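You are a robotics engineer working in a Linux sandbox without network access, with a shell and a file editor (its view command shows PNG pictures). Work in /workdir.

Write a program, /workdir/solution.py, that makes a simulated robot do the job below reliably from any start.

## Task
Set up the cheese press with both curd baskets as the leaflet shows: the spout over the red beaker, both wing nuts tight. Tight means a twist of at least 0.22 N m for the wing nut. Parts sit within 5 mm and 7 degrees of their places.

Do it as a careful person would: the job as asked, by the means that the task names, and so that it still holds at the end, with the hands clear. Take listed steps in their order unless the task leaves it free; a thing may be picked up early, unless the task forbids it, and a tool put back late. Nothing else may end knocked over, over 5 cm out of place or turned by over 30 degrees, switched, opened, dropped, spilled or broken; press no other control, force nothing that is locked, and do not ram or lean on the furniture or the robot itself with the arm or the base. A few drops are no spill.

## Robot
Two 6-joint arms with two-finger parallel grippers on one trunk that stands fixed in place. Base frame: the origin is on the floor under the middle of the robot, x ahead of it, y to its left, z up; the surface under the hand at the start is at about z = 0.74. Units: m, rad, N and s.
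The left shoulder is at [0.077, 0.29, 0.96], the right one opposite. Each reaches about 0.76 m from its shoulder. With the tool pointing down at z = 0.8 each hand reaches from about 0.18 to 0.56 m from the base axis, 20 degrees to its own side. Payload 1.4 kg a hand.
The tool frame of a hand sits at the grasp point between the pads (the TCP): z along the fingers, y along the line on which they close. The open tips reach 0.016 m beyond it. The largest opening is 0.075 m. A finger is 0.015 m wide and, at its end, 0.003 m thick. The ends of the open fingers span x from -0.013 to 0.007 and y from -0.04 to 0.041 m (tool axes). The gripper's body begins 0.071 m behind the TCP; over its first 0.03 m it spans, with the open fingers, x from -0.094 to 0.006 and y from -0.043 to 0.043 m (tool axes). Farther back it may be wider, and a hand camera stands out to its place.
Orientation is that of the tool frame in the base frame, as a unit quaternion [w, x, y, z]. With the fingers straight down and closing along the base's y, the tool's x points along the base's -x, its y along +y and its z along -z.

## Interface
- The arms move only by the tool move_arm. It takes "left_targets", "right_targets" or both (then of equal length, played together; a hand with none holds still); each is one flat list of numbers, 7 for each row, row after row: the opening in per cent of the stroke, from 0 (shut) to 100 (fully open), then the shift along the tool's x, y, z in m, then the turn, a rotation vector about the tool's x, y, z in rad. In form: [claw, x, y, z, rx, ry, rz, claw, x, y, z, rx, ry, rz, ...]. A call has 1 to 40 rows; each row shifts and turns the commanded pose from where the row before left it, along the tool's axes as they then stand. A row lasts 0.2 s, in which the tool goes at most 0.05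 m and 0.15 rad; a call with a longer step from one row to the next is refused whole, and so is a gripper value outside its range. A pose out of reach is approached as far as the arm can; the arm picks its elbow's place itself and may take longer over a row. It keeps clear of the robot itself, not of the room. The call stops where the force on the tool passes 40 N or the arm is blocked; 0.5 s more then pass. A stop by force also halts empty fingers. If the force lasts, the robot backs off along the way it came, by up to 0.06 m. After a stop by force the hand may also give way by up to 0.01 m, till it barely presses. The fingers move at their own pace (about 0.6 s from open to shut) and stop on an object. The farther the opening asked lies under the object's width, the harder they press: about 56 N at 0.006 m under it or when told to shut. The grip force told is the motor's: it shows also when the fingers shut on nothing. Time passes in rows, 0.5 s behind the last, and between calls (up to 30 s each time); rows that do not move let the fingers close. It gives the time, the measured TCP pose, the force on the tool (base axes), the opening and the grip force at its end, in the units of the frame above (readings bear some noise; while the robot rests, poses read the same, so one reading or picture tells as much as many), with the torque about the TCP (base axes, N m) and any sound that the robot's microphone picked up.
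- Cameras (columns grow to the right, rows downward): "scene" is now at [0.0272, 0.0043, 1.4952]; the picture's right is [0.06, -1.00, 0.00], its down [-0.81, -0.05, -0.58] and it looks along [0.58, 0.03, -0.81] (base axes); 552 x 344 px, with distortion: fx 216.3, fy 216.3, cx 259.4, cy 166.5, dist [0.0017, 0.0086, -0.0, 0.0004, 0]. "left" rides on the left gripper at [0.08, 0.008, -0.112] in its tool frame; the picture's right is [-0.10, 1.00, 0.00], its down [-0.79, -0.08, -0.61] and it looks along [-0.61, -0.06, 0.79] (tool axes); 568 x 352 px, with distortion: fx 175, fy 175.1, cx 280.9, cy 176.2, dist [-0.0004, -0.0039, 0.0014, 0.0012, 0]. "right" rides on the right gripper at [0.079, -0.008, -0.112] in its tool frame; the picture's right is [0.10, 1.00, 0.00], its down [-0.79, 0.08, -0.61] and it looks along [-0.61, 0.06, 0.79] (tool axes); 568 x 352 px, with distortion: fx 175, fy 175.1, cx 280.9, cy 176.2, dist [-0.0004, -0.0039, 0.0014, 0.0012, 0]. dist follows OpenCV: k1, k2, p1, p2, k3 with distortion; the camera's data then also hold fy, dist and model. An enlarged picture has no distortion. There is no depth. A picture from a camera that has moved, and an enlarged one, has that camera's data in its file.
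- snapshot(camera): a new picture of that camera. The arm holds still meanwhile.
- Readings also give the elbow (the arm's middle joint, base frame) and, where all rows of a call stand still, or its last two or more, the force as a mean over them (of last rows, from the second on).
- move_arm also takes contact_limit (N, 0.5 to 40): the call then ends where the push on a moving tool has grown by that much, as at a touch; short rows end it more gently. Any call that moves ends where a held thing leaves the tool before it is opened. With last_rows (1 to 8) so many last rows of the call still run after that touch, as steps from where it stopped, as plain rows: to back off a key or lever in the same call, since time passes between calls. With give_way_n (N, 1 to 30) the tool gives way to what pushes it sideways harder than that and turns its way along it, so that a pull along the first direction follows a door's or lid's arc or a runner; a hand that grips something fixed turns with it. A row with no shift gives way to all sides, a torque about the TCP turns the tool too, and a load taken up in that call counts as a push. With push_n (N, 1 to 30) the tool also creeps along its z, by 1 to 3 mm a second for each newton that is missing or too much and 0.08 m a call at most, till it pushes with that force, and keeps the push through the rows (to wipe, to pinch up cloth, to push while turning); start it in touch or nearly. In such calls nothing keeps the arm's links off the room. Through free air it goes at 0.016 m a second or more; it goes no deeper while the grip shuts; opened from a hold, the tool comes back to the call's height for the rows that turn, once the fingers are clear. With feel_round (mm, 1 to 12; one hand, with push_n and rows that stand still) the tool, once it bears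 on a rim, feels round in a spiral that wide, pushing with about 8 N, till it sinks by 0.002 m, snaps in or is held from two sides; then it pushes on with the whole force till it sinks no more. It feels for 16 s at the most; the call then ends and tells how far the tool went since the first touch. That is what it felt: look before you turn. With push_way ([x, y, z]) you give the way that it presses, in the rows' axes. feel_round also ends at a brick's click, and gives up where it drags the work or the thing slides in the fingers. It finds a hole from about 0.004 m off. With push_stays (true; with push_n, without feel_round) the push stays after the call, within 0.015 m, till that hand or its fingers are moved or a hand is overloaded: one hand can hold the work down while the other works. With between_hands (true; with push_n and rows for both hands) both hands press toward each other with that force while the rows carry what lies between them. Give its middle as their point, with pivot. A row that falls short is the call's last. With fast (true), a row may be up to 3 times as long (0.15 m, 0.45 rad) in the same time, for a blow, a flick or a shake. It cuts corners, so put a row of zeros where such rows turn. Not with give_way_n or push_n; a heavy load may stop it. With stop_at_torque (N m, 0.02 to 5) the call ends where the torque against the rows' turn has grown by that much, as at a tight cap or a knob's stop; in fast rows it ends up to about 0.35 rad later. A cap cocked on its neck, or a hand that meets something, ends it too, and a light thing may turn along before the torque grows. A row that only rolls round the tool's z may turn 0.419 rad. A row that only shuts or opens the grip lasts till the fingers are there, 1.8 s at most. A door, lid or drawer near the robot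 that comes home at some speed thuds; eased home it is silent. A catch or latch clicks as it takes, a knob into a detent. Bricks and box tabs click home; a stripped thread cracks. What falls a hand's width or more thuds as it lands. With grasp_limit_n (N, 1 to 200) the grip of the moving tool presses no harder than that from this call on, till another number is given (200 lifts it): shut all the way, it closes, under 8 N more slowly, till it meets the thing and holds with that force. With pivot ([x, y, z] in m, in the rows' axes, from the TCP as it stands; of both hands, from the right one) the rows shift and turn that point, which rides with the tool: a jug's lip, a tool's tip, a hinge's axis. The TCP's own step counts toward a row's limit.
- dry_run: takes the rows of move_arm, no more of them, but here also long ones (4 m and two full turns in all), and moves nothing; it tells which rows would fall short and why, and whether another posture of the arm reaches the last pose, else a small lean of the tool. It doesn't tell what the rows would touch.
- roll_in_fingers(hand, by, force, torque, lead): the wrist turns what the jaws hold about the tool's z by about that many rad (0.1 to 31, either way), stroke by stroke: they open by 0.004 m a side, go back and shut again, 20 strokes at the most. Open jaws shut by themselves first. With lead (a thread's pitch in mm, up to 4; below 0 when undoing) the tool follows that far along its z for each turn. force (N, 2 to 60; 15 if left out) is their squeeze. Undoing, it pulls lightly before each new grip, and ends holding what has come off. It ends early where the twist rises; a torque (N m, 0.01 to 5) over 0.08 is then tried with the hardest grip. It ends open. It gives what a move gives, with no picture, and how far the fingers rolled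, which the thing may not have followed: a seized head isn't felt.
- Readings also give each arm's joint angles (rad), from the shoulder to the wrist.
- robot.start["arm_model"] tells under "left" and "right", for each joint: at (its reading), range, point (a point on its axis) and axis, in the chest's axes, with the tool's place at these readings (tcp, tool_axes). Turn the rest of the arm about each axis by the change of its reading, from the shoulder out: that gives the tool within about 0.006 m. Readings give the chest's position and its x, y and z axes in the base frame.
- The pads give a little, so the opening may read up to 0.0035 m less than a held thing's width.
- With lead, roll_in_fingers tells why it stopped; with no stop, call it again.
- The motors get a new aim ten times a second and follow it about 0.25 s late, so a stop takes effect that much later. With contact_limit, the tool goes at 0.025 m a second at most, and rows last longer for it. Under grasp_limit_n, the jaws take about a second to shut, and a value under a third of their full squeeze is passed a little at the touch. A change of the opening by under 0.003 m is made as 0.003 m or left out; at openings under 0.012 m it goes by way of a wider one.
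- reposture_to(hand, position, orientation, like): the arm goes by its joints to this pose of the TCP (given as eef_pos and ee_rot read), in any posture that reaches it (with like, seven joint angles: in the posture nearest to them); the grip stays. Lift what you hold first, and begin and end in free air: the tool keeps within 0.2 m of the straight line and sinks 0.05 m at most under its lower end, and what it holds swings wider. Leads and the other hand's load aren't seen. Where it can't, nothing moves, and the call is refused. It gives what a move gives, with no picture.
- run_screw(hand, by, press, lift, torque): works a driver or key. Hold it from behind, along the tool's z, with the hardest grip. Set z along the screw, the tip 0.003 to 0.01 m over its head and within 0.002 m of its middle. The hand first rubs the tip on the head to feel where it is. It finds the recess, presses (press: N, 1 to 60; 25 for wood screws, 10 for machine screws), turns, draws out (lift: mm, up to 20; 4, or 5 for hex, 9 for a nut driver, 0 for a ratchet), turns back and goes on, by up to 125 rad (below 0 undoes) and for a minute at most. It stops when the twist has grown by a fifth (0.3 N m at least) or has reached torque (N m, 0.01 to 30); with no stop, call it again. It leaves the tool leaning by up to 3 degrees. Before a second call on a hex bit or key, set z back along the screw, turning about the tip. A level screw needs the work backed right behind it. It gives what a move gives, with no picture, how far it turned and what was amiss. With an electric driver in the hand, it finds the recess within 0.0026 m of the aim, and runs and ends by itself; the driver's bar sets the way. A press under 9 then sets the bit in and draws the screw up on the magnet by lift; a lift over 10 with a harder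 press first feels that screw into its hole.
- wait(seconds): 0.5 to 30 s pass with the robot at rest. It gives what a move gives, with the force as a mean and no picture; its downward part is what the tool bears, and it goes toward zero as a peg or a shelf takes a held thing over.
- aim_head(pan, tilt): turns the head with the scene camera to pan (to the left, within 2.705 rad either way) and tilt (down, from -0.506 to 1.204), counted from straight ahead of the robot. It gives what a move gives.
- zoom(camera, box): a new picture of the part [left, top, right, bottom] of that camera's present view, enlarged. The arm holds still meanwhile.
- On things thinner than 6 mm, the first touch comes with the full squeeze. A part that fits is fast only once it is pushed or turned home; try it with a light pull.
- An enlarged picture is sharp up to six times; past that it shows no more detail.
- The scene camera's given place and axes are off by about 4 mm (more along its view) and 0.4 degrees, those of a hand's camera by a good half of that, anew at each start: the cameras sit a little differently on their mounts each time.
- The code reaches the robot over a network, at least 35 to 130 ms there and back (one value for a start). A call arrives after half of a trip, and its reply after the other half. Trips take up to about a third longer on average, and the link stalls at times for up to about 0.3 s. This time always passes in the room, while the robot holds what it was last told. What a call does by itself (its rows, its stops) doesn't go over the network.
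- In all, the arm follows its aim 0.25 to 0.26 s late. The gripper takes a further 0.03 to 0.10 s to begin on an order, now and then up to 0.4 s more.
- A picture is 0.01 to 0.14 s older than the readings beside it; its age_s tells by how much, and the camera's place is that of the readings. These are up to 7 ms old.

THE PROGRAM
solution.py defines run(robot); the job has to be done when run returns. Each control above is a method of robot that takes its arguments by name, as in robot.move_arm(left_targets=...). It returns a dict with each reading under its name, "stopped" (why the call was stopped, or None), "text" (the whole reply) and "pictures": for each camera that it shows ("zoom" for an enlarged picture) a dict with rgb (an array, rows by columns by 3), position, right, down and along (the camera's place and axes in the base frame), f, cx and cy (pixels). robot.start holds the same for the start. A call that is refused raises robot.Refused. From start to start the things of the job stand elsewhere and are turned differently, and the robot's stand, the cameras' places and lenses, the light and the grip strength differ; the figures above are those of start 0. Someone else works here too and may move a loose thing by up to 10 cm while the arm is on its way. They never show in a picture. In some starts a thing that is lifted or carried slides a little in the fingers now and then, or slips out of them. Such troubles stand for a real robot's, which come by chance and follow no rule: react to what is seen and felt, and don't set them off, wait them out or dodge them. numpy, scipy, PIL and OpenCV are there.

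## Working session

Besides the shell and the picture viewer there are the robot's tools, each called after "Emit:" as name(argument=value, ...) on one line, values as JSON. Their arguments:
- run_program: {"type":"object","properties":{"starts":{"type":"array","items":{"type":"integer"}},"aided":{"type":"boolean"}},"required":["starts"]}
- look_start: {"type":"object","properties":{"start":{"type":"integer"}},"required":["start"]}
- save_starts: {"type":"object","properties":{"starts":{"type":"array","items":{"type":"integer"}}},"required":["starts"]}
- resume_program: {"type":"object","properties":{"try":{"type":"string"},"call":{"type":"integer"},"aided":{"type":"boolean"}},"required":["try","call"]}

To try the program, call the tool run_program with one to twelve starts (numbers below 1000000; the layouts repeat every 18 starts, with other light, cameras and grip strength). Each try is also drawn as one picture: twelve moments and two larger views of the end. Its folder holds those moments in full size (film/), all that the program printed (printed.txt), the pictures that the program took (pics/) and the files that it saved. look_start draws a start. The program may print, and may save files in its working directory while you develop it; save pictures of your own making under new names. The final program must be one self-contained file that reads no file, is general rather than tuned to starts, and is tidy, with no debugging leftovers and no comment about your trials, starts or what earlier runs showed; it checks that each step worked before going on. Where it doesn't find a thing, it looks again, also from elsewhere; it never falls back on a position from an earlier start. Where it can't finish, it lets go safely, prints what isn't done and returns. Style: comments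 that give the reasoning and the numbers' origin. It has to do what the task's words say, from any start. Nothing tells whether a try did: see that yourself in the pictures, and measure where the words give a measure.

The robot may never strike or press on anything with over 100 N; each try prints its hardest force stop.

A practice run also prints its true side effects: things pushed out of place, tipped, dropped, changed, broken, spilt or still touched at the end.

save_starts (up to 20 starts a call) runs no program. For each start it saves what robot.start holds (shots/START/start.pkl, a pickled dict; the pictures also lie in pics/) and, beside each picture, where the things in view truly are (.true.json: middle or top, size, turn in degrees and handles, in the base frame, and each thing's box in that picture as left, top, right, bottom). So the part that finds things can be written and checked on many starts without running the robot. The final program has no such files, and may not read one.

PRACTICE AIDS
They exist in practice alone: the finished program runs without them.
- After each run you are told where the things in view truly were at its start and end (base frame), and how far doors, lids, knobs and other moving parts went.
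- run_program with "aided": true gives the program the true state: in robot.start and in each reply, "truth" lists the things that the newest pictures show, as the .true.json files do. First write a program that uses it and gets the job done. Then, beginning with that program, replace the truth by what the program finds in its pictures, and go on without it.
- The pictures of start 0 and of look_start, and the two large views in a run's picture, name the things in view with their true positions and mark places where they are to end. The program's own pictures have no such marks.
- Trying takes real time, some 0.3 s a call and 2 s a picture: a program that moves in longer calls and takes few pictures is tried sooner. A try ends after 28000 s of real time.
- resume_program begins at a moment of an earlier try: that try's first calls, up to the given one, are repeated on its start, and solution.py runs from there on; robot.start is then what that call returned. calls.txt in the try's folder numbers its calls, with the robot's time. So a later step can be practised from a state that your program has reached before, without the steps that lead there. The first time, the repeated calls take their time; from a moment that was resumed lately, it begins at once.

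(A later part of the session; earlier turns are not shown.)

```bash
cd /workdir; cat src/s4_arm.py
```

```text
# ---------------------------------------------------------------------------- arms
# Links and ranges are those of robot.start["arm_model"], counted alike for both arms, and with
# the third, fourth and fifth joint at zero when the forearm is level and the tool points down.

UPPER_ARM, FOREARM, FOREARM_KINK, WRIST_DROP, SHOULDER_OUT = 0.264, 0.245, 0.06, 0.074, 0.02
DOWN = spin(Y, np.pi)
WRIST_TO_TOOL = shift([-0.044, 0, -0.1663]) @ DOWN
LINKS = shift([[0, 0, 0], [SHOULDER_OUT, 0, 0], [0, 0, UPPER_ARM], [FOREARM, 0, FOREARM_KINK],
               [0, 0, -WRIST_DROP], [0, 0, 0]])
AXES = (Z, Y, Y, Y, X, Z)
# The elbow is straight at -1.33.  Beyond -0.9 it gains under 1 cm of reach, but the tool jumps.
LOWEST = np.array([-2.58, -1.535, -0.9, -3.106, -1.535, -2.059])
HIGHEST = np.array([2.58, 2.059, 1.483, -0.035, 1.535, 2.059])
LEVERS = np.array([0.45, 0.45, 0.35, 0.2, 0.17, 0.08])     # the hand's way per radian, roughly
STIFFNESS = np.array([90, 90, 90, 10, 10, 10])      # N m per radian, from pressing on the table
STROKE = 0.075


def link_poses(foot, joints):
    """The six links' poses and the tool's, for one set of joint angles or many."""
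    poses = [foot]
    for index, (link, axis) in enumerate(zip(LINKS, AXES)):
        poses.append(poses[-1] @ link @ spin(axis, joints[..., index]))
    return poses[1:] + [poses[-1] @ WRIST_TO_TOOL]


def joints_for(foot, tool):
    """The joint angles for tool poses; out of reach, the elbow comes out straight."""
    wrist = inverse(foot) @ tool @ inverse(WRIST_TO_TOOL)
    swing = np.arctan2(wrist[..., 1, 3], wrist[..., 0, 3])
    wrist = spin(Z, -swing) @ wrist
    pitch = np.arctan2(wrist[..., 0, 2], wrist[..., 2, 2])
    side = -np.arcsin(np.clip(wrist[..., 1, 2], -1, 1))
    roll = heading(spin(X, -side) @ spin(Y, -pitch) @ wrist)
    out = wrist[..., 0, 3] - SHOULDER_OUT + WRIST_DROP * np.sin(pitch)
    up = wrist[..., 2, 3] + WRIST_DROP * np.cos(pitch)
    span, forearm = np.hypot(out, up), np.hypot(FOREARM, FOREARM_KINK)
    cosine = (UPPER_ARM ** 2 + span ** 2 - forearm ** 2) / (2 * UPPER_ARM * span)
    shoulder = np.arctan2(out, up) - np.arccos(np.clip(cosine, -1, 1))
    slope = np.arctan2(FOREARM_KINK, FOREARM) - np.arctan2(
        up - UPPER_ARM * np.cos(shoulder), out - UPPER_ARM * np.sin(shoulder))
    return np.stack([swing, shoulder, slope - shoulder, pitch - slope, side, roll], -1)


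def leeway(joints):
    """How far the joints are from the ends of their ranges; negative beyond them."""
    return np.minimum(joints - LOWEST, HIGHEST - joints).min(-1)


def travel_cost(start, end):
    return length((end - start) * LEVERS)


def sag_pattern(joints):
    """How gravity's bending of the joints varies with the posture, for five unknown amounts."""
    slope = joints[..., 1] + joints[..., 2]
    pitch = slope + joints[..., 3]
    pattern = np.zeros(joints.shape + (5,))
    pattern[..., 1, 0] = np.sin(joints[..., 1])
    pattern[..., 1, 1] = pattern[..., 2, 2] = np.cos(slope)
    pattern[..., 3, 3] = np.sin(pitch)
    pattern[..., 4, 4] = np.sin(joints[..., 4]) * np.cos(pitch)
    return pattern


def finger_balls():
    """Balls (x, y, z, radius) that fill the finger on the +y side when the hand is shut.

    In pictures the finger is a wedge: one edge straight at x = 7 mm, the other slanting.
    """
    balls = []
    for z in (14.5, 9, 3, -5, -14, -25, -37, -50, -62):
        radius = np.interp(z, [-55, -14, 16], [24, 6.5, 3]) / 2
        back = np.interp(z, [-56, -45, -30, -5, 16], [-94, -66, -47, -24, -8]) + radius
        count = int((7 - radius - back) / (5 + radius)) + 2
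        balls += [(x, radius, z, radius) for x in np.linspace(back, 7 - radius, count)]
    return np.array(balls) * MM


FINGER = finger_balls()
# The gripper's body, its motor, the camera's stalk and the camera, in the tool's axes.
PALM = np.array([(x, y, -80, 17) for x in (-80, -56, -32, -8) for y in (-30, 0, 30)]
                + [(-44, 0, z, 33) for z in (-110, -140)]
                + [(x, 0, -128, 9) for x in (0, 20, 40, 60)] + [(91, 0, -126, 22)]) * MM
# Wrist, forearm and upper arm, by the number of the link that they ride on.  The shoulder can
# hide things but not hit them, so its balls are apart.
LIMBS = [(3, np.array([(0, 0, -74, 40), (65, 0, -70, 42), (40, 0, -20, 38)]) * MM),
         (2, np.array([(x, 0, 55, 45) for x in (40, 90, 140, 195, 245)]) * MM),
         (1, np.array([(0, 0, z, 50) for z in (198, 264)]) * MM)]
SHOULDER = [(1, np.array([(0, 0, z, 55) for z in (0, 66, 132)]) * MM)]
# The fingertips' corners in the tool's axes, and the middle of the pads just behind them.
TIP_CORNERS = np.array([(7, 0, 16), (-8, 0, 16)]) * MM
PAD = np.array([0, 0, 9]) * MM
PLAY = np.array([1.5, 1.5, 1.5, 2.5, 2.5, 2.5]) * 1e-3   # backlash and flex, per joint
MOST_LEAD = sigmas(6, 6, 1, 1)      # friction holds the tool this far off at most


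def hand_balls(width):
    finger = FINGER + [0, width / 2, 0, 0]
    return np.concatenate([finger, finger * [1, -1, 1, 1], PALM])


class Arm:
    """One arm: what its readings mean, and how to move it.

    The true joint angles are the readings plus an offset, sag and play; the foot is off too.
    All poses that go in and out are true ones.
    """

    def __init__(self, robot, belief, side):
        self.robot, self.belief, self.side = robot, belief, side
        self.sign = 1 if side == 'left' else -1
        self.foot = shift([0.06, 0.3 * self.sign, 0.96])
        self.errors = np.zeros(20)
        self.offset, self.sag, self.foot_error, self.play = np.split(self.errors, [6, 11, 14])
        self.slots = belief.enrol(self, np.r_[[1 * DEG] * 3, [3.5 * DEG] * 3, [0.004] * 5,
                                              [12 * MM] * 3, PLAY])
        self.joints = None
        self.read(robot.start)
        self.command = self.reading     # the pose last commanded, in the readings' terms
        self.lead = np.zeros(6)         # a step added to the tool's aim, to make up for friction
        self.opening = self.width
        self.held = None                # the part in the fingers
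        self.way = None                 # how the last part was to be taken, till the hand is clear

    @contextmanager
    def as_if_at(self, joints):
        here, self.joints = self.joints, joints
        yield
        self.joints = here

    def read(self, reply):
        w, x, y, z = reply[self.side + '_ee_rot']
        reading = shift(reply[self.side + '_eef_pos'])
        reading[:3, :3] = Rotation.from_quat([x, y, z, w]).as_matrix()
        self.width = reply[self.side + '_width']
        self.squeeze = reply[self.side + '_grasp_force']
        self.wrench = np.r_[reply[self.side + '_force'], reply[self.side + '_moment']]
        self.stand_at(reading)

    def stand_at(self, reading):
        """Takes a new reading.  What is known of the play is lost over about a radian's travel."""
        joints = joints_for(self.foot, reading)
        if self.joints is not None:
            keep = np.exp(-length(joints - self.joints))
            self.play *= keep
            self.belief.fade(slice(self.slots.stop - 6, self.slots.stop), keep,
                             np.diag(PLAY ** 2 * (1 - keep ** 2)))
        self.reading, self.joints = reading, joints

    def bend(self, joints):
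        return self.offset + self.play + sag_pattern(joints) @ self.sag

    def links(self, joints):
        return link_poses(shift(self.foot_error) @ self.foot, joints + self.bend(joints))

    def solve(self, tool):
        """The joint readings at which the tool truly has these poses."""
        joints = joints_for(shift(self.foot_error) @ self.foot, tool)
        return joints - self.bend(joints - self.offset)

    def pose(self):
        return self.links(self.joints)[-1]

    def jacobian(self):
        screws = np.stack([adjoint(link)[:, 3 + axis]
                           for link, axis in zip(self.links(self.joints), AXES)], 1)
        jacobian = np.zeros((6, len(self.belief.cov)))
        jacobian[:, self.slots] = np.hstack([screws, screws @ sag_pattern(self.joints),
                                             np.eye(6, 3), screws])
        return jacobian

    def correct(self, step):
        self.errors += step

    def balls(self, joints, width, limbs=LIMBS):
        """Centres and radii of the balls that fill the hand and the arm."""
        links = self.links(joints)
        groups = [(links[-1], hand_balls(width))] + [(links[i], balls) for i, balls in limbs]
        return (np.concatenate([carry(pose, balls[:, :3]) for pose, balls in groups], -2),
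                np.concatenate([balls[:, 3] for _, balls in groups]))

    def droop(self, joints):
        """How far the soft joints yield to the weight of what the hand holds."""
        if not self.held:
            return 0
        *links, tool = self.links(joints)
        load = carry(tool @ self.held.local, self.held.model.middle)
        levers = [np.cross(link[..., :3, axis], load - link[..., :3, 3])[..., 2]
                  for link, axis in zip(links, AXES)]
        return -9.81 * self.held.model.mass * np.stack(levers, -1) / STIFFNESS

    def send(self, joints, **options):
        """Plays these joint readings as rows.  A stop by force or a block is a trouble."""
        joints = np.asarray(joints)
        poses = link_poses(self.foot, joints - self.droop(joints))[-1] @ nudge(self.lead)
        for first in range(0, len(poses), 40):
            part = poses[first:first + 40]
            steps = gap(np.concatenate([[self.command], part[:-1]]), part)
            rows = np.insert(steps, 0, 100 * np.clip(self.opening / STROKE, 0, 1), 1)
            reply = self.robot.move_arm(**{self.side + '_targets': rows.ravel().tolist()},
                                        **options)
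            self.command = part[-1]
            self.read(reply)
            if reply['stopped']:
                self.command = self.reading
                self.lead[:] = 0
                kind = Slip if 'left the tool' in reply['stopped'] else Trouble
                raise kind(f'the {self.side} arm was {reply["stopped"]}')

    def aim(self):
        """The joint readings that were last asked for."""
        joints = joints_for(self.foot, self.command @ inverse(nudge(self.lead)))
        return joints + self.droop(joints + self.droop(joints))

    def follow(self, path, stride):
        """Moves through joint readings, with at most stride (one value a leg) to a row."""
        path = np.concatenate([[self.aim()], path])
        tools = link_poses(self.foot, path)[-1]
        legs = gap(tools[:-1], tools[1:])
        rows = np.maximum(length(legs[:, :3]) / stride, length(legs[:, 3:]) / np.minimum(
            0.12, 10 * np.asarray(stride)))
        clock = np.r_[0, np.cumsum(rows + 1e-9)]
        ticks = np.linspace(0, clock[-1], int(clock[-1]) + 2)[1:]
        self.send(np.stack([np.interp(ticks, clock, angles) for angles in path.T], 1))

    def sweep(self, tools, stride):
        """Moves the tool through these poses."""
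        path = self.solve(tools)
        if np.any(path < LOWEST - [0, 0, 0.25, 0, 0, 0] - 0.02) or np.any(path > HIGHEST + 0.02):
            raise Trouble(f'the {self.side} arm cannot reach that far')
        self.follow(path, stride)

    def glide(self, tool, stride=8 * MM):
        """Moves the tool in a straight line."""
        start = self.links(self.aim())[-1]
        step = gap(start, tool)
        count = int(length(step[:3]) / 0.01 + length(step[3:]) / 0.05) + 1
        self.sweep(start @ nudge(np.outer(np.arange(1, count + 1) / count, step)), stride)

    def miss(self, tool, point):
        """From where the point (tool axes) is to where it would be with the tool at this pose."""
        return carry(tool, point) - carry(self.pose(), point)

    def steer(self, tool, point, onward=0.0, free=False):
        """One step of aiming past friction: takes up most of the miss.

        Except in free air the height is left alone, so that the aim does not wind up against
        what bears the tool.
        """
        level = rise(0 if free else self.miss(tool, point)[2]) @ self.pose()
        self.lead += 0.7 * gap(level, tool)
        self.lead = self.lead.clip(-MOST_LEAD, MOST_LEAD)
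        self.send([self.solve(rise(onward) @ tool)])

    def settle(self, tool, point=PAD, within=0.5 * MM, tries=6):
        """Moves to the pose and steers till the point is over its place, at about its height."""
        self.glide(tool)
        for _ in range(tries):
            miss, turn = self.miss(tool, point), length(gap(self.pose(), tool)[3:])
            off_height = abs(miss[2]) > within + 1.5 * MM
            if length(miss[:2]) < within and turn < 15 * within and not off_height:
                break
            self.steer(tool, point, free=off_height)

    def lower(self, tool, point=PAD, stride=3 * MM, push=4 * MM, guided=False):
        """Sinks to the pose unless something bears the tool first; returns the height left.

        The tool is steered on the way, unless the work itself guides it.  It is borne when it
        stalls although the aim has gone on by push (0.75 N a millimetre) beyond the 3 mm that
        friction lets it trail.
        """
        aim = carry(self.links(self.aim())[-1], point)[2] - carry(tool, point)[2]
        above = -self.miss(tool, point)[2]
        stalled = 0
        while above > 0.5 * MM and (stalled < push or above - aim < 3 * MM + push):
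            step = np.clip(above, 1.5 * MM, stride)
            if guided:
                self.send([self.solve(rise(aim - step) @ tool)])
            else:
                self.steer(rise(aim) @ tool, point, -step)
            aim, before, above = aim - step, above, -self.miss(tool, point)[2]
            stalled = stalled + step if before - above < 0.4 * step else 0
        return above

    def grip(self, opening, **options):
        """Opens or shuts the fingers where they are, and waits for them."""
        self.opening = opening
        self.send([self.aim()] * 2, **options)
```

```bash
cd /workdir; cat src/s5_vision.py src/s6_world.py
```

```text
# ---------------------------------------------------------------------------- vision

DIRECTIONS = 8      # edge directions that the rough search tells apart


def camera_pose(data):
    pose = shift(data['position'])
    axes = np.array([data['right'], data['down'], data['along']], float).T
    pose[:3, :3] = Rotation.from_matrix(axes).as_matrix()
    return pose


class Camera(Frame):
    """The scene camera, or the one on an arm.  The mounts' doubts are those of the task."""

    def __init__(self, robot, belief, data, arm=None):
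        self.robot, self.arm = robot, arm
        self.name = arm.side if arm else 'scene'
        self.f, self.centre = data['f'], np.array([data['cx'], data['cy']])
        self.size = np.array(data['rgb'].shape[1::-1])
        if arm:
            self.mount = (shift([0.0795, 0.00777 * arm.sign, -0.112])
                          @ spin(Z, (90 + 5.58 * arm.sign) * DEG) @ spin(X, -37.73 * DEG))
            # The pictures' places and the tool's readings differ by a constant millimetre.
            self.bias = shift((arm.reading @ self.mount - camera_pose(data))[:3, 3])
            super().__init__(belief, arm, self.mount, sigmas(2, 3, 0.25, 0.25))
        else:
            super().__init__(belief, None, camera_pose(data), sigmas(4, 6, 0.4, 0.4))

    def pixels(self, points):
        """Where points of the base frame lie in the plain view; those behind it lie far off."""
        local = carry(inverse(self.pose()), points)
        return self.f * local[..., :2] / local[..., 2:].clip(0.01) + self.centre

    def enlarge(self, low, high):
        """A picture of the view's part between these pixels, as large as is still of use."""
        least = 1 / 4 if self.arm else 1 / 6
        low, high = np.clip([low, high], 0, self.size)
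        half = self.size * np.clip(((high - low) / self.size).max(), least, 1) / 2
        middle = np.clip((low + high) / 2, half, self.size - half)
        corners = [int(round(value)) for value in (*(middle - half), *(middle + half))]
        for _ in range(3):
            data = self.robot.zoom(camera=self.name, box=corners)['pictures']['zoom']
            if not self.arm:
                break
            before = self.pose()
            self.arm.stand_at(self.bias @ camera_pose(data) @ inverse(self.mount))
            # A picture is older than the place that it tells, so the arm has to be at rest.
            if length(gap(before, self.pose())[:3]) < 0.6 * MM:
                break
            self.arm.read(self.robot.wait(seconds=0.5))
        return Picture(self, data['rgb'], data['f'], (data['cx'], data['cy']))

    def panorama(self, zoom):
        """The whole view as one picture, put together from zoom by zoom enlarged ones."""
        f, centre, step = zoom * self.f, zoom * self.centre, self.size / zoom
        rgb = np.zeros((*zoom * self.size[::-1], 3), np.uint8)
        for corner in np.array(list(np.ndindex(zoom, zoom))) * step:
            tile = self.enlarge(corner - 2, corner + step + 2)
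            scale = f / tile.f
            cv2.warpAffine(tile.rgb, np.column_stack([np.eye(2) * scale, centre - tile.centre * scale]),
                           rgb.shape[1::-1], rgb, borderMode=cv2.BORDER_TRANSPARENT)
        return Picture(self, rgb, f, centre)


class Picture:
    """An undistorted picture, with the edge measures that fitting needs."""

    def __init__(self, camera, rgb, f, centre):
        self.camera, self.rgb, self.f, self.centre = camera, rgb, f, np.array(centre)
        self.size = np.array(rgb.shape[1::-1])
        self.smooth = cv2.GaussianBlur(rgb.astype(np.float32), (0, 0), 0.8)
        self.slopes = [cv2.Sobel(self.smooth, -1, *order, scale=1 / 8)
                       for order in ((1, 0), (0, 1))]
        # An edge counts half where its slope is three times the picture's usual one.
        self.knee = max(3, 3 * np.median(length(self.slopes[0][::4, ::4])))
        self.pyramid = []

    def project(self, points):
        """Pixels of points that are given in the camera's axes."""
        return self.f * points[..., :2] / points[..., 2:].clip(0.01) + self.centre

    def inside(self, pixels, border=4):
        return np.all((pixels > border) & (pixels < self.size - 1 - border), -1)

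    def strength(self, slope):
        return slope ** 2 / (slope ** 2 + self.knee ** 2)

    def edge_map(self, level):
        """For each direction: the strongest edge across it within 2 ** level pixels or so."""
        if not self.pyramid:
            dx, dy = self.slopes
            xx, xy, yy = (np.einsum('...i,...i->...', a, b) for a, b in ((dx, dx), (dx, dy),
                                                                          (dy, dy)))
            power = self.strength(np.sqrt(xx + yy))
            normal = np.arctan2(2 * xy, xx - yy) / 2
            self.pyramid.append(np.stack([
                power * np.cos(normal - np.float32(k * np.pi / DIRECTIONS)) ** 6
                for k in range(DIRECTIONS)], -1))
        while len(self.pyramid) <= level:
            self.pyramid.append(cv2.dilate(self.pyramid[-1], np.ones((3, 3)))[::2, ::2].copy())
        return cv2.GaussianBlur(self.pyramid[level], (3, 3), 0)

    def nearest_edges(self, pixels, normals, reach):
        """How far along each normal the best edge lies, and how strong it is."""
        steps = np.arange(-reach - 1, reach + 1.1, 0.5)
        profile = 0
        for aside in (-1.5, 0, 1.5):
            grid = ((pixels + aside * normals[:, ::-1] * [1, -1])[:, None]
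                    + steps[:, None] * normals[:, None]).astype(np.float32)
            profile = profile + cv2.remap(self.smooth, grid, None, cv2.INTER_LINEAR,
                                          borderMode=cv2.BORDER_REPLICATE) / 3
        slope = length(profile[:, 2:] - profile[:, :-2])
        before, here, after, steps = slope[:, :-2], slope[:, 1:-1], slope[:, 2:], steps[2:-2]
        peaks = (here >= before) & (here > after)
        merit = peaks * np.sqrt(here.clip(0, 8 * self.knee)) * np.exp(-(steps / reach) ** 2)
        best = np.arange(len(pixels)), merit.argmax(1)
        curve = np.minimum(before[best] - 2 * here[best] + after[best], -1e-6)
        offset = steps[best[1]] + (0.25 * (before[best] - after[best]) / curve).clip(-0.5, 0.5)
        return offset, self.strength(here[best]) * peaks[best]


class Fit:
    """Fits a model's visible edge points to a picture, near an expected pose."""

    def __init__(self, picture, expected, doubt, outline, rough):
        self.picture, self.expected = picture, expected
        self.doubt = doubt + np.eye(6) * 1e-12
        self.prior = np.linalg.inv(self.doubt)
        self.points, self.tangents, self.edges = outline
        self.distance = np.median(carry(expected, self.points)[:, 2])
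        # The edges' places are good to under a pixel, the model only to its roughness.
        self.blur = np.hypot(0.6, rough * picture.f / self.distance)
        trials = [self.refine(pose) for pose in self.rough_poses()]
        _, self.score, self.pose = max(trials, key=lambda trial: trial[0])

    def linearise(self, pose):
        """The points' pixels, the edges' normals, and the pixels' change for a small step."""
        local = carry(pose, self.points)
        pixels = self.picture.project(local)
        slope = np.concatenate([np.broadcast_to(np.eye(2), (len(local), 2, 2)),
                                -local[:, :2, None] / local[:, 2:, None]], 2)
        slope = (slope * (self.picture.f / local[:, 2:, None])) @ pose[:3, :3]
        along = (slope @ self.tangents[..., None])[..., 0]
        normals = along[:, ::-1] * [-1, 1] / (length(along)[:, None] + 1e-9)
        return pixels, normals, np.concatenate([slope, np.cross(self.points[:, None], slope)], 2)

    def rough_poses(self):
        """Draws poses from the doubt and narrows them down on ever finer edge maps."""
        pixels, normals, moves = (part[::len(self.points) // 120 + 1]
                                  for part in self.linearise(self.expected))
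        across = np.einsum('ni,nij->nj', normals, moves)
        stiffness = across.T @ across / len(across)
        direction = np.round(np.arctan2(normals[:, 1], normals[:, 0]) * DIRECTIONS / np.pi)
        spread = np.sqrt(np.trace(stiffness @ self.doubt))
        steps = np.zeros((1, 6))
        scatter = 2 * self.doubt
        for level in range(int(np.clip(np.log2(spread / 3 + 1e-9), 0, 4)), -1, -1):
            fresh = RANDOM.normal(size=(1500, 6)) @ np.linalg.cholesky(scatter).T
            steps = np.concatenate([steps, steps[np.arange(1500) % len(steps)] + fresh])
            strengths = self.picture.edge_map(level)
            at = np.rint((pixels + np.einsum('nij,kj->kni', moves, steps, optimize=True))
                         / 2 ** level).astype(int).clip(0, np.array(strengths.shape[1::-1]) - 1)
            merit = strengths[at[..., 1], at[..., 0], direction.astype(int) % DIRECTIONS].mean(1)
            ranked = steps[np.argsort(self.penalty(steps) - merit)[:300]]
            kept = []
            while len(ranked) and len(kept) < (12 if level else 5):
                kept.append(ranked[0])
                apart = ranked - ranked[0]
                ranked = ranked[((apart @ stiffness) * apart).sum(1) > (1.5 * 2 ** level) ** 2]
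            steps = np.array(kept)
            scatter = np.linalg.inv(self.prior / 2 + stiffness / (0.8 * 2 ** level) ** 2)
        return self.expected @ nudge(np.concatenate([steps, np.zeros((1, 6))]))

    def penalty(self, steps):
        """A pose five standard deviations off has to match a twentieth of its edges better."""
        return 0.002 * ((steps @ self.prior) * steps).sum(-1)

    def residuals(self, pose, reach):
        pixels, normals, moves = self.linearise(pose)
        offset, strength = self.picture.nearest_edges(pixels, normals, reach)
        return np.einsum('ni,nij->nj', normals, moves), offset, strength

    def refine(self, pose):
        for reach in (5, 4, 3, 3):
            jacobian, offset, strength = self.residuals(pose, reach)
            so_far, step = gap(self.expected, pose), np.zeros(6)
            for _ in range(4):
                miss = (offset - jacobian @ step) / (self.blur * reach / 3)
                weighted = jacobian.T * (strength / (1 + miss ** 2) ** 1.5)
                step = np.linalg.solve(weighted @ jacobian + self.prior,
                                       weighted @ offset - self.prior @ so_far)
            pose = pose @ nudge(step)
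        score = np.mean(strength * np.exp(-0.5 * ((offset - jacobian @ step) / self.blur) ** 2))
        return score - self.penalty(gap(self.expected, pose)), score, pose

    def evidence(self):
        """Information and pull at the fitted pose.

        Each edge as a whole may lie off by the blur, and no fit is trusted below 0.1 mm and
        0.1 degrees; without that, hundreds of points would claim far too much.
        """
        jacobian, offset, strength = self.residuals(self.pose, 3)
        weight = strength / (1 + (offset / self.blur) ** 2) ** 1.5 / 0.6 ** 2
        both = np.column_stack([jacobian, offset])
        member = self.edges == np.unique(self.edges)[:, None]
        sums = member @ (both * weight[:, None])
        normal = (both.T * weight) @ both - sums.T / (member @ weight + 2 / self.blur ** 2) @ sums
        floor = np.diag(sigmas(0.1, 0.1, 0.1, 0.1) ** 2)
        capped = np.linalg.solve(np.eye(6) + normal[:6, :6] @ floor, normal[:6])
        return capped[:, :6], capped[:, 6]


# ---------------------------------------------------------------------------- world

FAR = 0.05      # clearances are told apart only up to here
FOUND = 0.4     # a true fit finds 0.55 to 0.95 of a part's edges, a chance one under 0.3


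class World:
    """The belief with its members: looking at things, and keeping clear of them."""

    def __init__(self, robot):
        self.robot = robot
        self.belief = Belief()
        self.arms = [Arm(robot, self.belief, side) for side in ('left', 'right')]
        for arm in self.arms:
            arm.camera = Camera(robot, self.belief, robot.start['pictures'][arm.side], arm)
        # With the head set so, the whole table is in view; it stays, so its errors stay too.
        robot.aim_head(pan=0.1, tilt=0.9)
        self.scene = Camera(robot, self.belief, robot.snapshot(camera='scene')['pictures']['scene'])
        self.things = []
        self.table = self.add(CHASSIS, rise(TABLE))
        self.missing = [Thing(self.belief, model, np.eye(4))
                        for model, kind in KINDS.items() for _ in range(kind.count)]

    def add(self, model, pose):
        self.things.append(Thing(self.belief, model, pose))
        return self.things[-1]

    def all(self, model):
        return [thing for thing in self.things if thing.model is model]

    def other(self, arm):
        return self.arms[arm is self.arms[0]]

    def hidden(self, points, eye, ignore=(), arms=None):
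        """Which points are hidden from the eye, by things or by the arms."""
        hidden = np.zeros(len(points), bool)
        rays = points - eye
        reach = length(rays)
        rays /= reach[:, None]

        def crossed(centres, radii):
            along = (rays @ (centres - eye).T).clip(0, reach[:, None])
            return length(eye + along[..., None] * rays[:, None] - centres) < radii

        for arm in self.arms if arms is None else arms:
            centres, radii = arm.balls(arm.joints, arm.width, LIMBS + SHOULDER)
            others = length(centres - eye) > 0.04   # not the camera's own case and stalk
            hidden |= crossed(centres[others], radii[others] + 2.5 * MM).any(1)
        for thing in self.things:
            pose, model = thing.pose(), thing.model
            if thing not in ignore and crossed(carry(pose, model.middle)[None], model.radius).any():
                back = inverse(pose)
                hidden |= model.hides(carry(back, points), carry(back, eye))
        return hidden

    def outline(self, camera, thing, picture=None):
        """The thing's edge points in the camera's view or in a picture, and their share of all."""
        pose, eye = thing.pose(), camera.pose()[:3, 3]
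        outline = thing.model.outline(carry(inverse(pose), eye), (picture or camera).f)
        points = carry(pose, outline[0])
        if picture:
            seen = picture.inside(picture.project(carry(inverse(camera.pose()), points)))
        else:
            pixels = camera.pixels(points)
            seen = np.all((pixels > 0) & (pixels < camera.size), 1)
        seen[seen] = ~self.hidden(points[seen], eye, [thing])
        return [part[seen][::seen.sum() // 500 + 1] for part in outline], seen.mean()

    def look(self, camera, things, around=None):
        """Takes one picture of the things, or of the points given, and learns from it.

        Returns each thing's score (the share of its edges found), or None if it is out of view.
        """
        if around is None:
            around = np.concatenate([carry(thing.pose(), self.outline(camera, thing)[0][0])
                                     for thing in things])
        if len(around) < 2:
            return [None] * len(things)
        picture = self.picture(camera, things[0], around)
        return [self.recognise(picture, thing) for thing in things]

    def picture(self, camera, thing, around):
        """An enlarged picture of these points, with a margin for the doubt about the thing."""
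        pixels = camera.pixels(around)
        doubt = self.belief.doubt(camera, thing)
        margin = 3 + 2 * camera.f * np.sqrt(np.trace(doubt[:3, :3])) / length(
            around.mean(0) - camera.pose()[:3, 3])
        return camera.enlarge(pixels.min(0) - margin, pixels.max(0) + margin)

    def fit(self, picture, thing, jolt=0):
        outline, _ = self.outline(picture.camera, thing, picture)
        if len(outline[0]) < 18:
            return None
        return Fit(picture, self.belief.relative(picture.camera, thing)[0],
                   self.belief.doubt(picture.camera, thing) + jolt, outline, thing.model.rough)

    def recognise(self, picture, thing):
        """Fits the thing and learns from it.  A clearly better fit farther off means a jolt."""
        fit = self.fit(picture, thing)
        if not fit:
            return None
        if fit.score < 2 * FOUND:
            jolt = (thing.doubts(4, 4, 7, 7) if thing.parent in self.arms
                    else thing.doubts(1, 1, 1, 1) if thing.parent not in (None, self.table)
                    else thing.rests(4, 5))
            jolted = self.fit(picture, thing, jolt)
            if jolted.score > max(fit.score, FOUND) + 0.12:
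                thing.loosen(jolt)
                fit = jolted
        if fit.score > FOUND:
            self.belief.fuse(picture.camera, thing, fit.pose, *fit.evidence())
        return fit.score

    def suppose(self, camera, thing, poses, others=()):
        """Looks for the thing in several poses on its parent, and goes on from the best."""
        around = np.concatenate([carry(thing.pose() @ inverse(thing.local) @ pose, thing.model.hull)
                                 for pose in poses])
        picture, scores = self.picture(camera, thing, around), []
        for thing.local in poses:
            fit = self.fit(picture, thing)
            scores.append(fit.score if fit else 0)
        thing.local = poses[np.argmax(scores)]
        return [(self.recognise(picture, part) or 0) > FOUND for part in (thing, *others)][0]

    def sees(self, camera, thing):
        return (self.look(camera, [thing])[0] or 0) > FOUND

    def clearance(self, centres, radii, things):
        """For each row of balls: the least distance to these things, up to FAR."""
        least = np.full(centres.shape[:-1], FAR) + radii
        for thing in things:
            pose, model = thing.pose(), thing.model
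            near = length(centres - carry(pose, model.middle)) < model.radius + least
            if near.any():
                distance = model.distance(carry(inverse(pose), centres[near]))
                least[near] = np.minimum(least[near], distance)
        return (least - radii).min(-1)

    def room(self, arm, joints, width):
        """Clearance of the arm and of what it holds, in each of these postures."""
        centres, radii = arm.balls(joints, width)
        if arm.held:
            load = arm.held.model.hull
            centres = np.concatenate([centres, carry(arm.links(joints)[-1] @ arm.held.local,
                                                     load)], 1)
            radii = np.r_[radii, np.full(len(load), 2 * MM)]
        room = self.clearance(centres, radii, [t for t in self.things if t is not arm.held])
        # A missing part may stand anywhere; the baskets are the tallest.
        floor = TABLE + (BASKET.height if self.missing else 0)
        room = np.minimum(room, (centres[..., 2] - radii).min(1) - floor)
        other = self.other(arm)
        for centre, radius in zip(*(part[2 * len(FINGER) - 1::2]
                                    for part in other.balls(other.joints, other.width, LIMBS + SHOULDER))):
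            if length(centres[:, 0] - centre).min() < 0.45:
                room = np.minimum(room, (length(centres - centre) - radii).min(1) - radius - 0.02)
        return room

    def route(self, arm, goal):
        """Postures from here to the goal and the room at each, by a tree from either end."""
        width = arm.width if arm.held else max(arm.width, arm.opening)
        ends = np.array([arm.aim(), goal])
        end_room = self.room(arm, ends, width)
        lean = tilt(arm.links(ends)[-1] @ arm.held.local).max() if arm.held else None

        def passable(joints):
            # Near the ends there cannot be more room than at them.
            eased = end_room - 2 * MM + 0.12 * travel_cost(joints[:, None], ends)
            good = self.room(arm, joints, width) > np.minimum(wanted * MM, eased.min(1))
            if arm.held:
                good &= tilt(arm.links(joints)[-1] @ arm.held.local) < lean + 15 * DEG
            return good

        def between(a, b):
            return np.linspace(a, b, int(travel_cost(a, b) / 0.012) + 2)[1:]

        def joined(a, b):
            return passable(between(a, b)[::4]).all() and passable(between(a, b)).all()

        trees = [[ends[0]]], [[ends[1]]]    # each entry is a chain of postures from that end
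        for wanted in (25, 25, 18, 12, 12, 8, 8):
            fresh = self.waypoints(arm, ends)
            fresh = fresh[passable(fresh)][:40]
            for node in [goal, *fresh[travel_cost(fresh[:, None], ends).sum(1).argsort()]]:
                chains = []
                for tree in trees:
                    nearest = sorted(tree[1:], key=lambda chain: travel_cost(chain[-1], node))
                    chain = next((c for c in tree[:1] + nearest[:3] if joined(c[-1], node)), None)
                    if chain:
                        tree.append(chain + [node])
                        chains.append(chain)
                if len(chains) == 2:
                    stops = chains[0] + [node] + chains[1][::-1]
                    path = np.concatenate([between(a, b) for a, b in zip(stops, stops[1:])])
                    return path, self.room(arm, path, width)
        raise Trouble(f'the {arm.side} arm finds no free way')

    def waypoints(self, arm, ends, count=400):
        """Random postures above and between the ends, which keep a load level."""
        tools = arm.links(ends)[-1][RANDOM.integers(2, size=count)]
        places = arm.links(ends[0] + RANDOM.beta(0.4, 0.4, (count, 1)) * (ends[1] - ends[0]))[-1]
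        scatter = RANDOM.uniform(0, 1, count) ** 1.5
        tools = spin(Z, RANDOM.normal(0, 1.2 * scatter)) @ tools
        if not arm.held:
            tools = tools @ spin(Y, RANDOM.normal(0, 0.6 * scatter))
        tools[:, :3, 3] = places[:, :3, 3] + RANDOM.normal(0, 0.1, (count, 3)) * scatter[:, None]
        tools[:, 2, 3] += RANDOM.uniform(0, 0.25, count)
        # From a tight place the way out is mostly straight up, or straight back.
        steps, at = RANDOM.uniform(0.01, 0.05) * np.arange(1, 5)[:, None], arm.links(ends)[-1]
        joints = arm.solve(np.concatenate([*rise(steps) @ at, *at @ rise(-steps), tools]))
        return joints[leeway(joints) > 0.02]

    def travel(self, arm, goal):
        """Takes the arm to a tool pose or to joint readings, slower where there is less room."""
        goal = arm.solve(goal) if np.ndim(goal) == 2 else np.asarray(goal, float)
        arm.lead[:] = 0
        path, room = self.route(arm, goal)
        # The arm cuts corners by about a third of a row, as it follows 0.25 s late.
        arm.follow(path, np.clip(0.8 * room, 8 * MM, 30 * MM if arm.held else 40 * MM))
```

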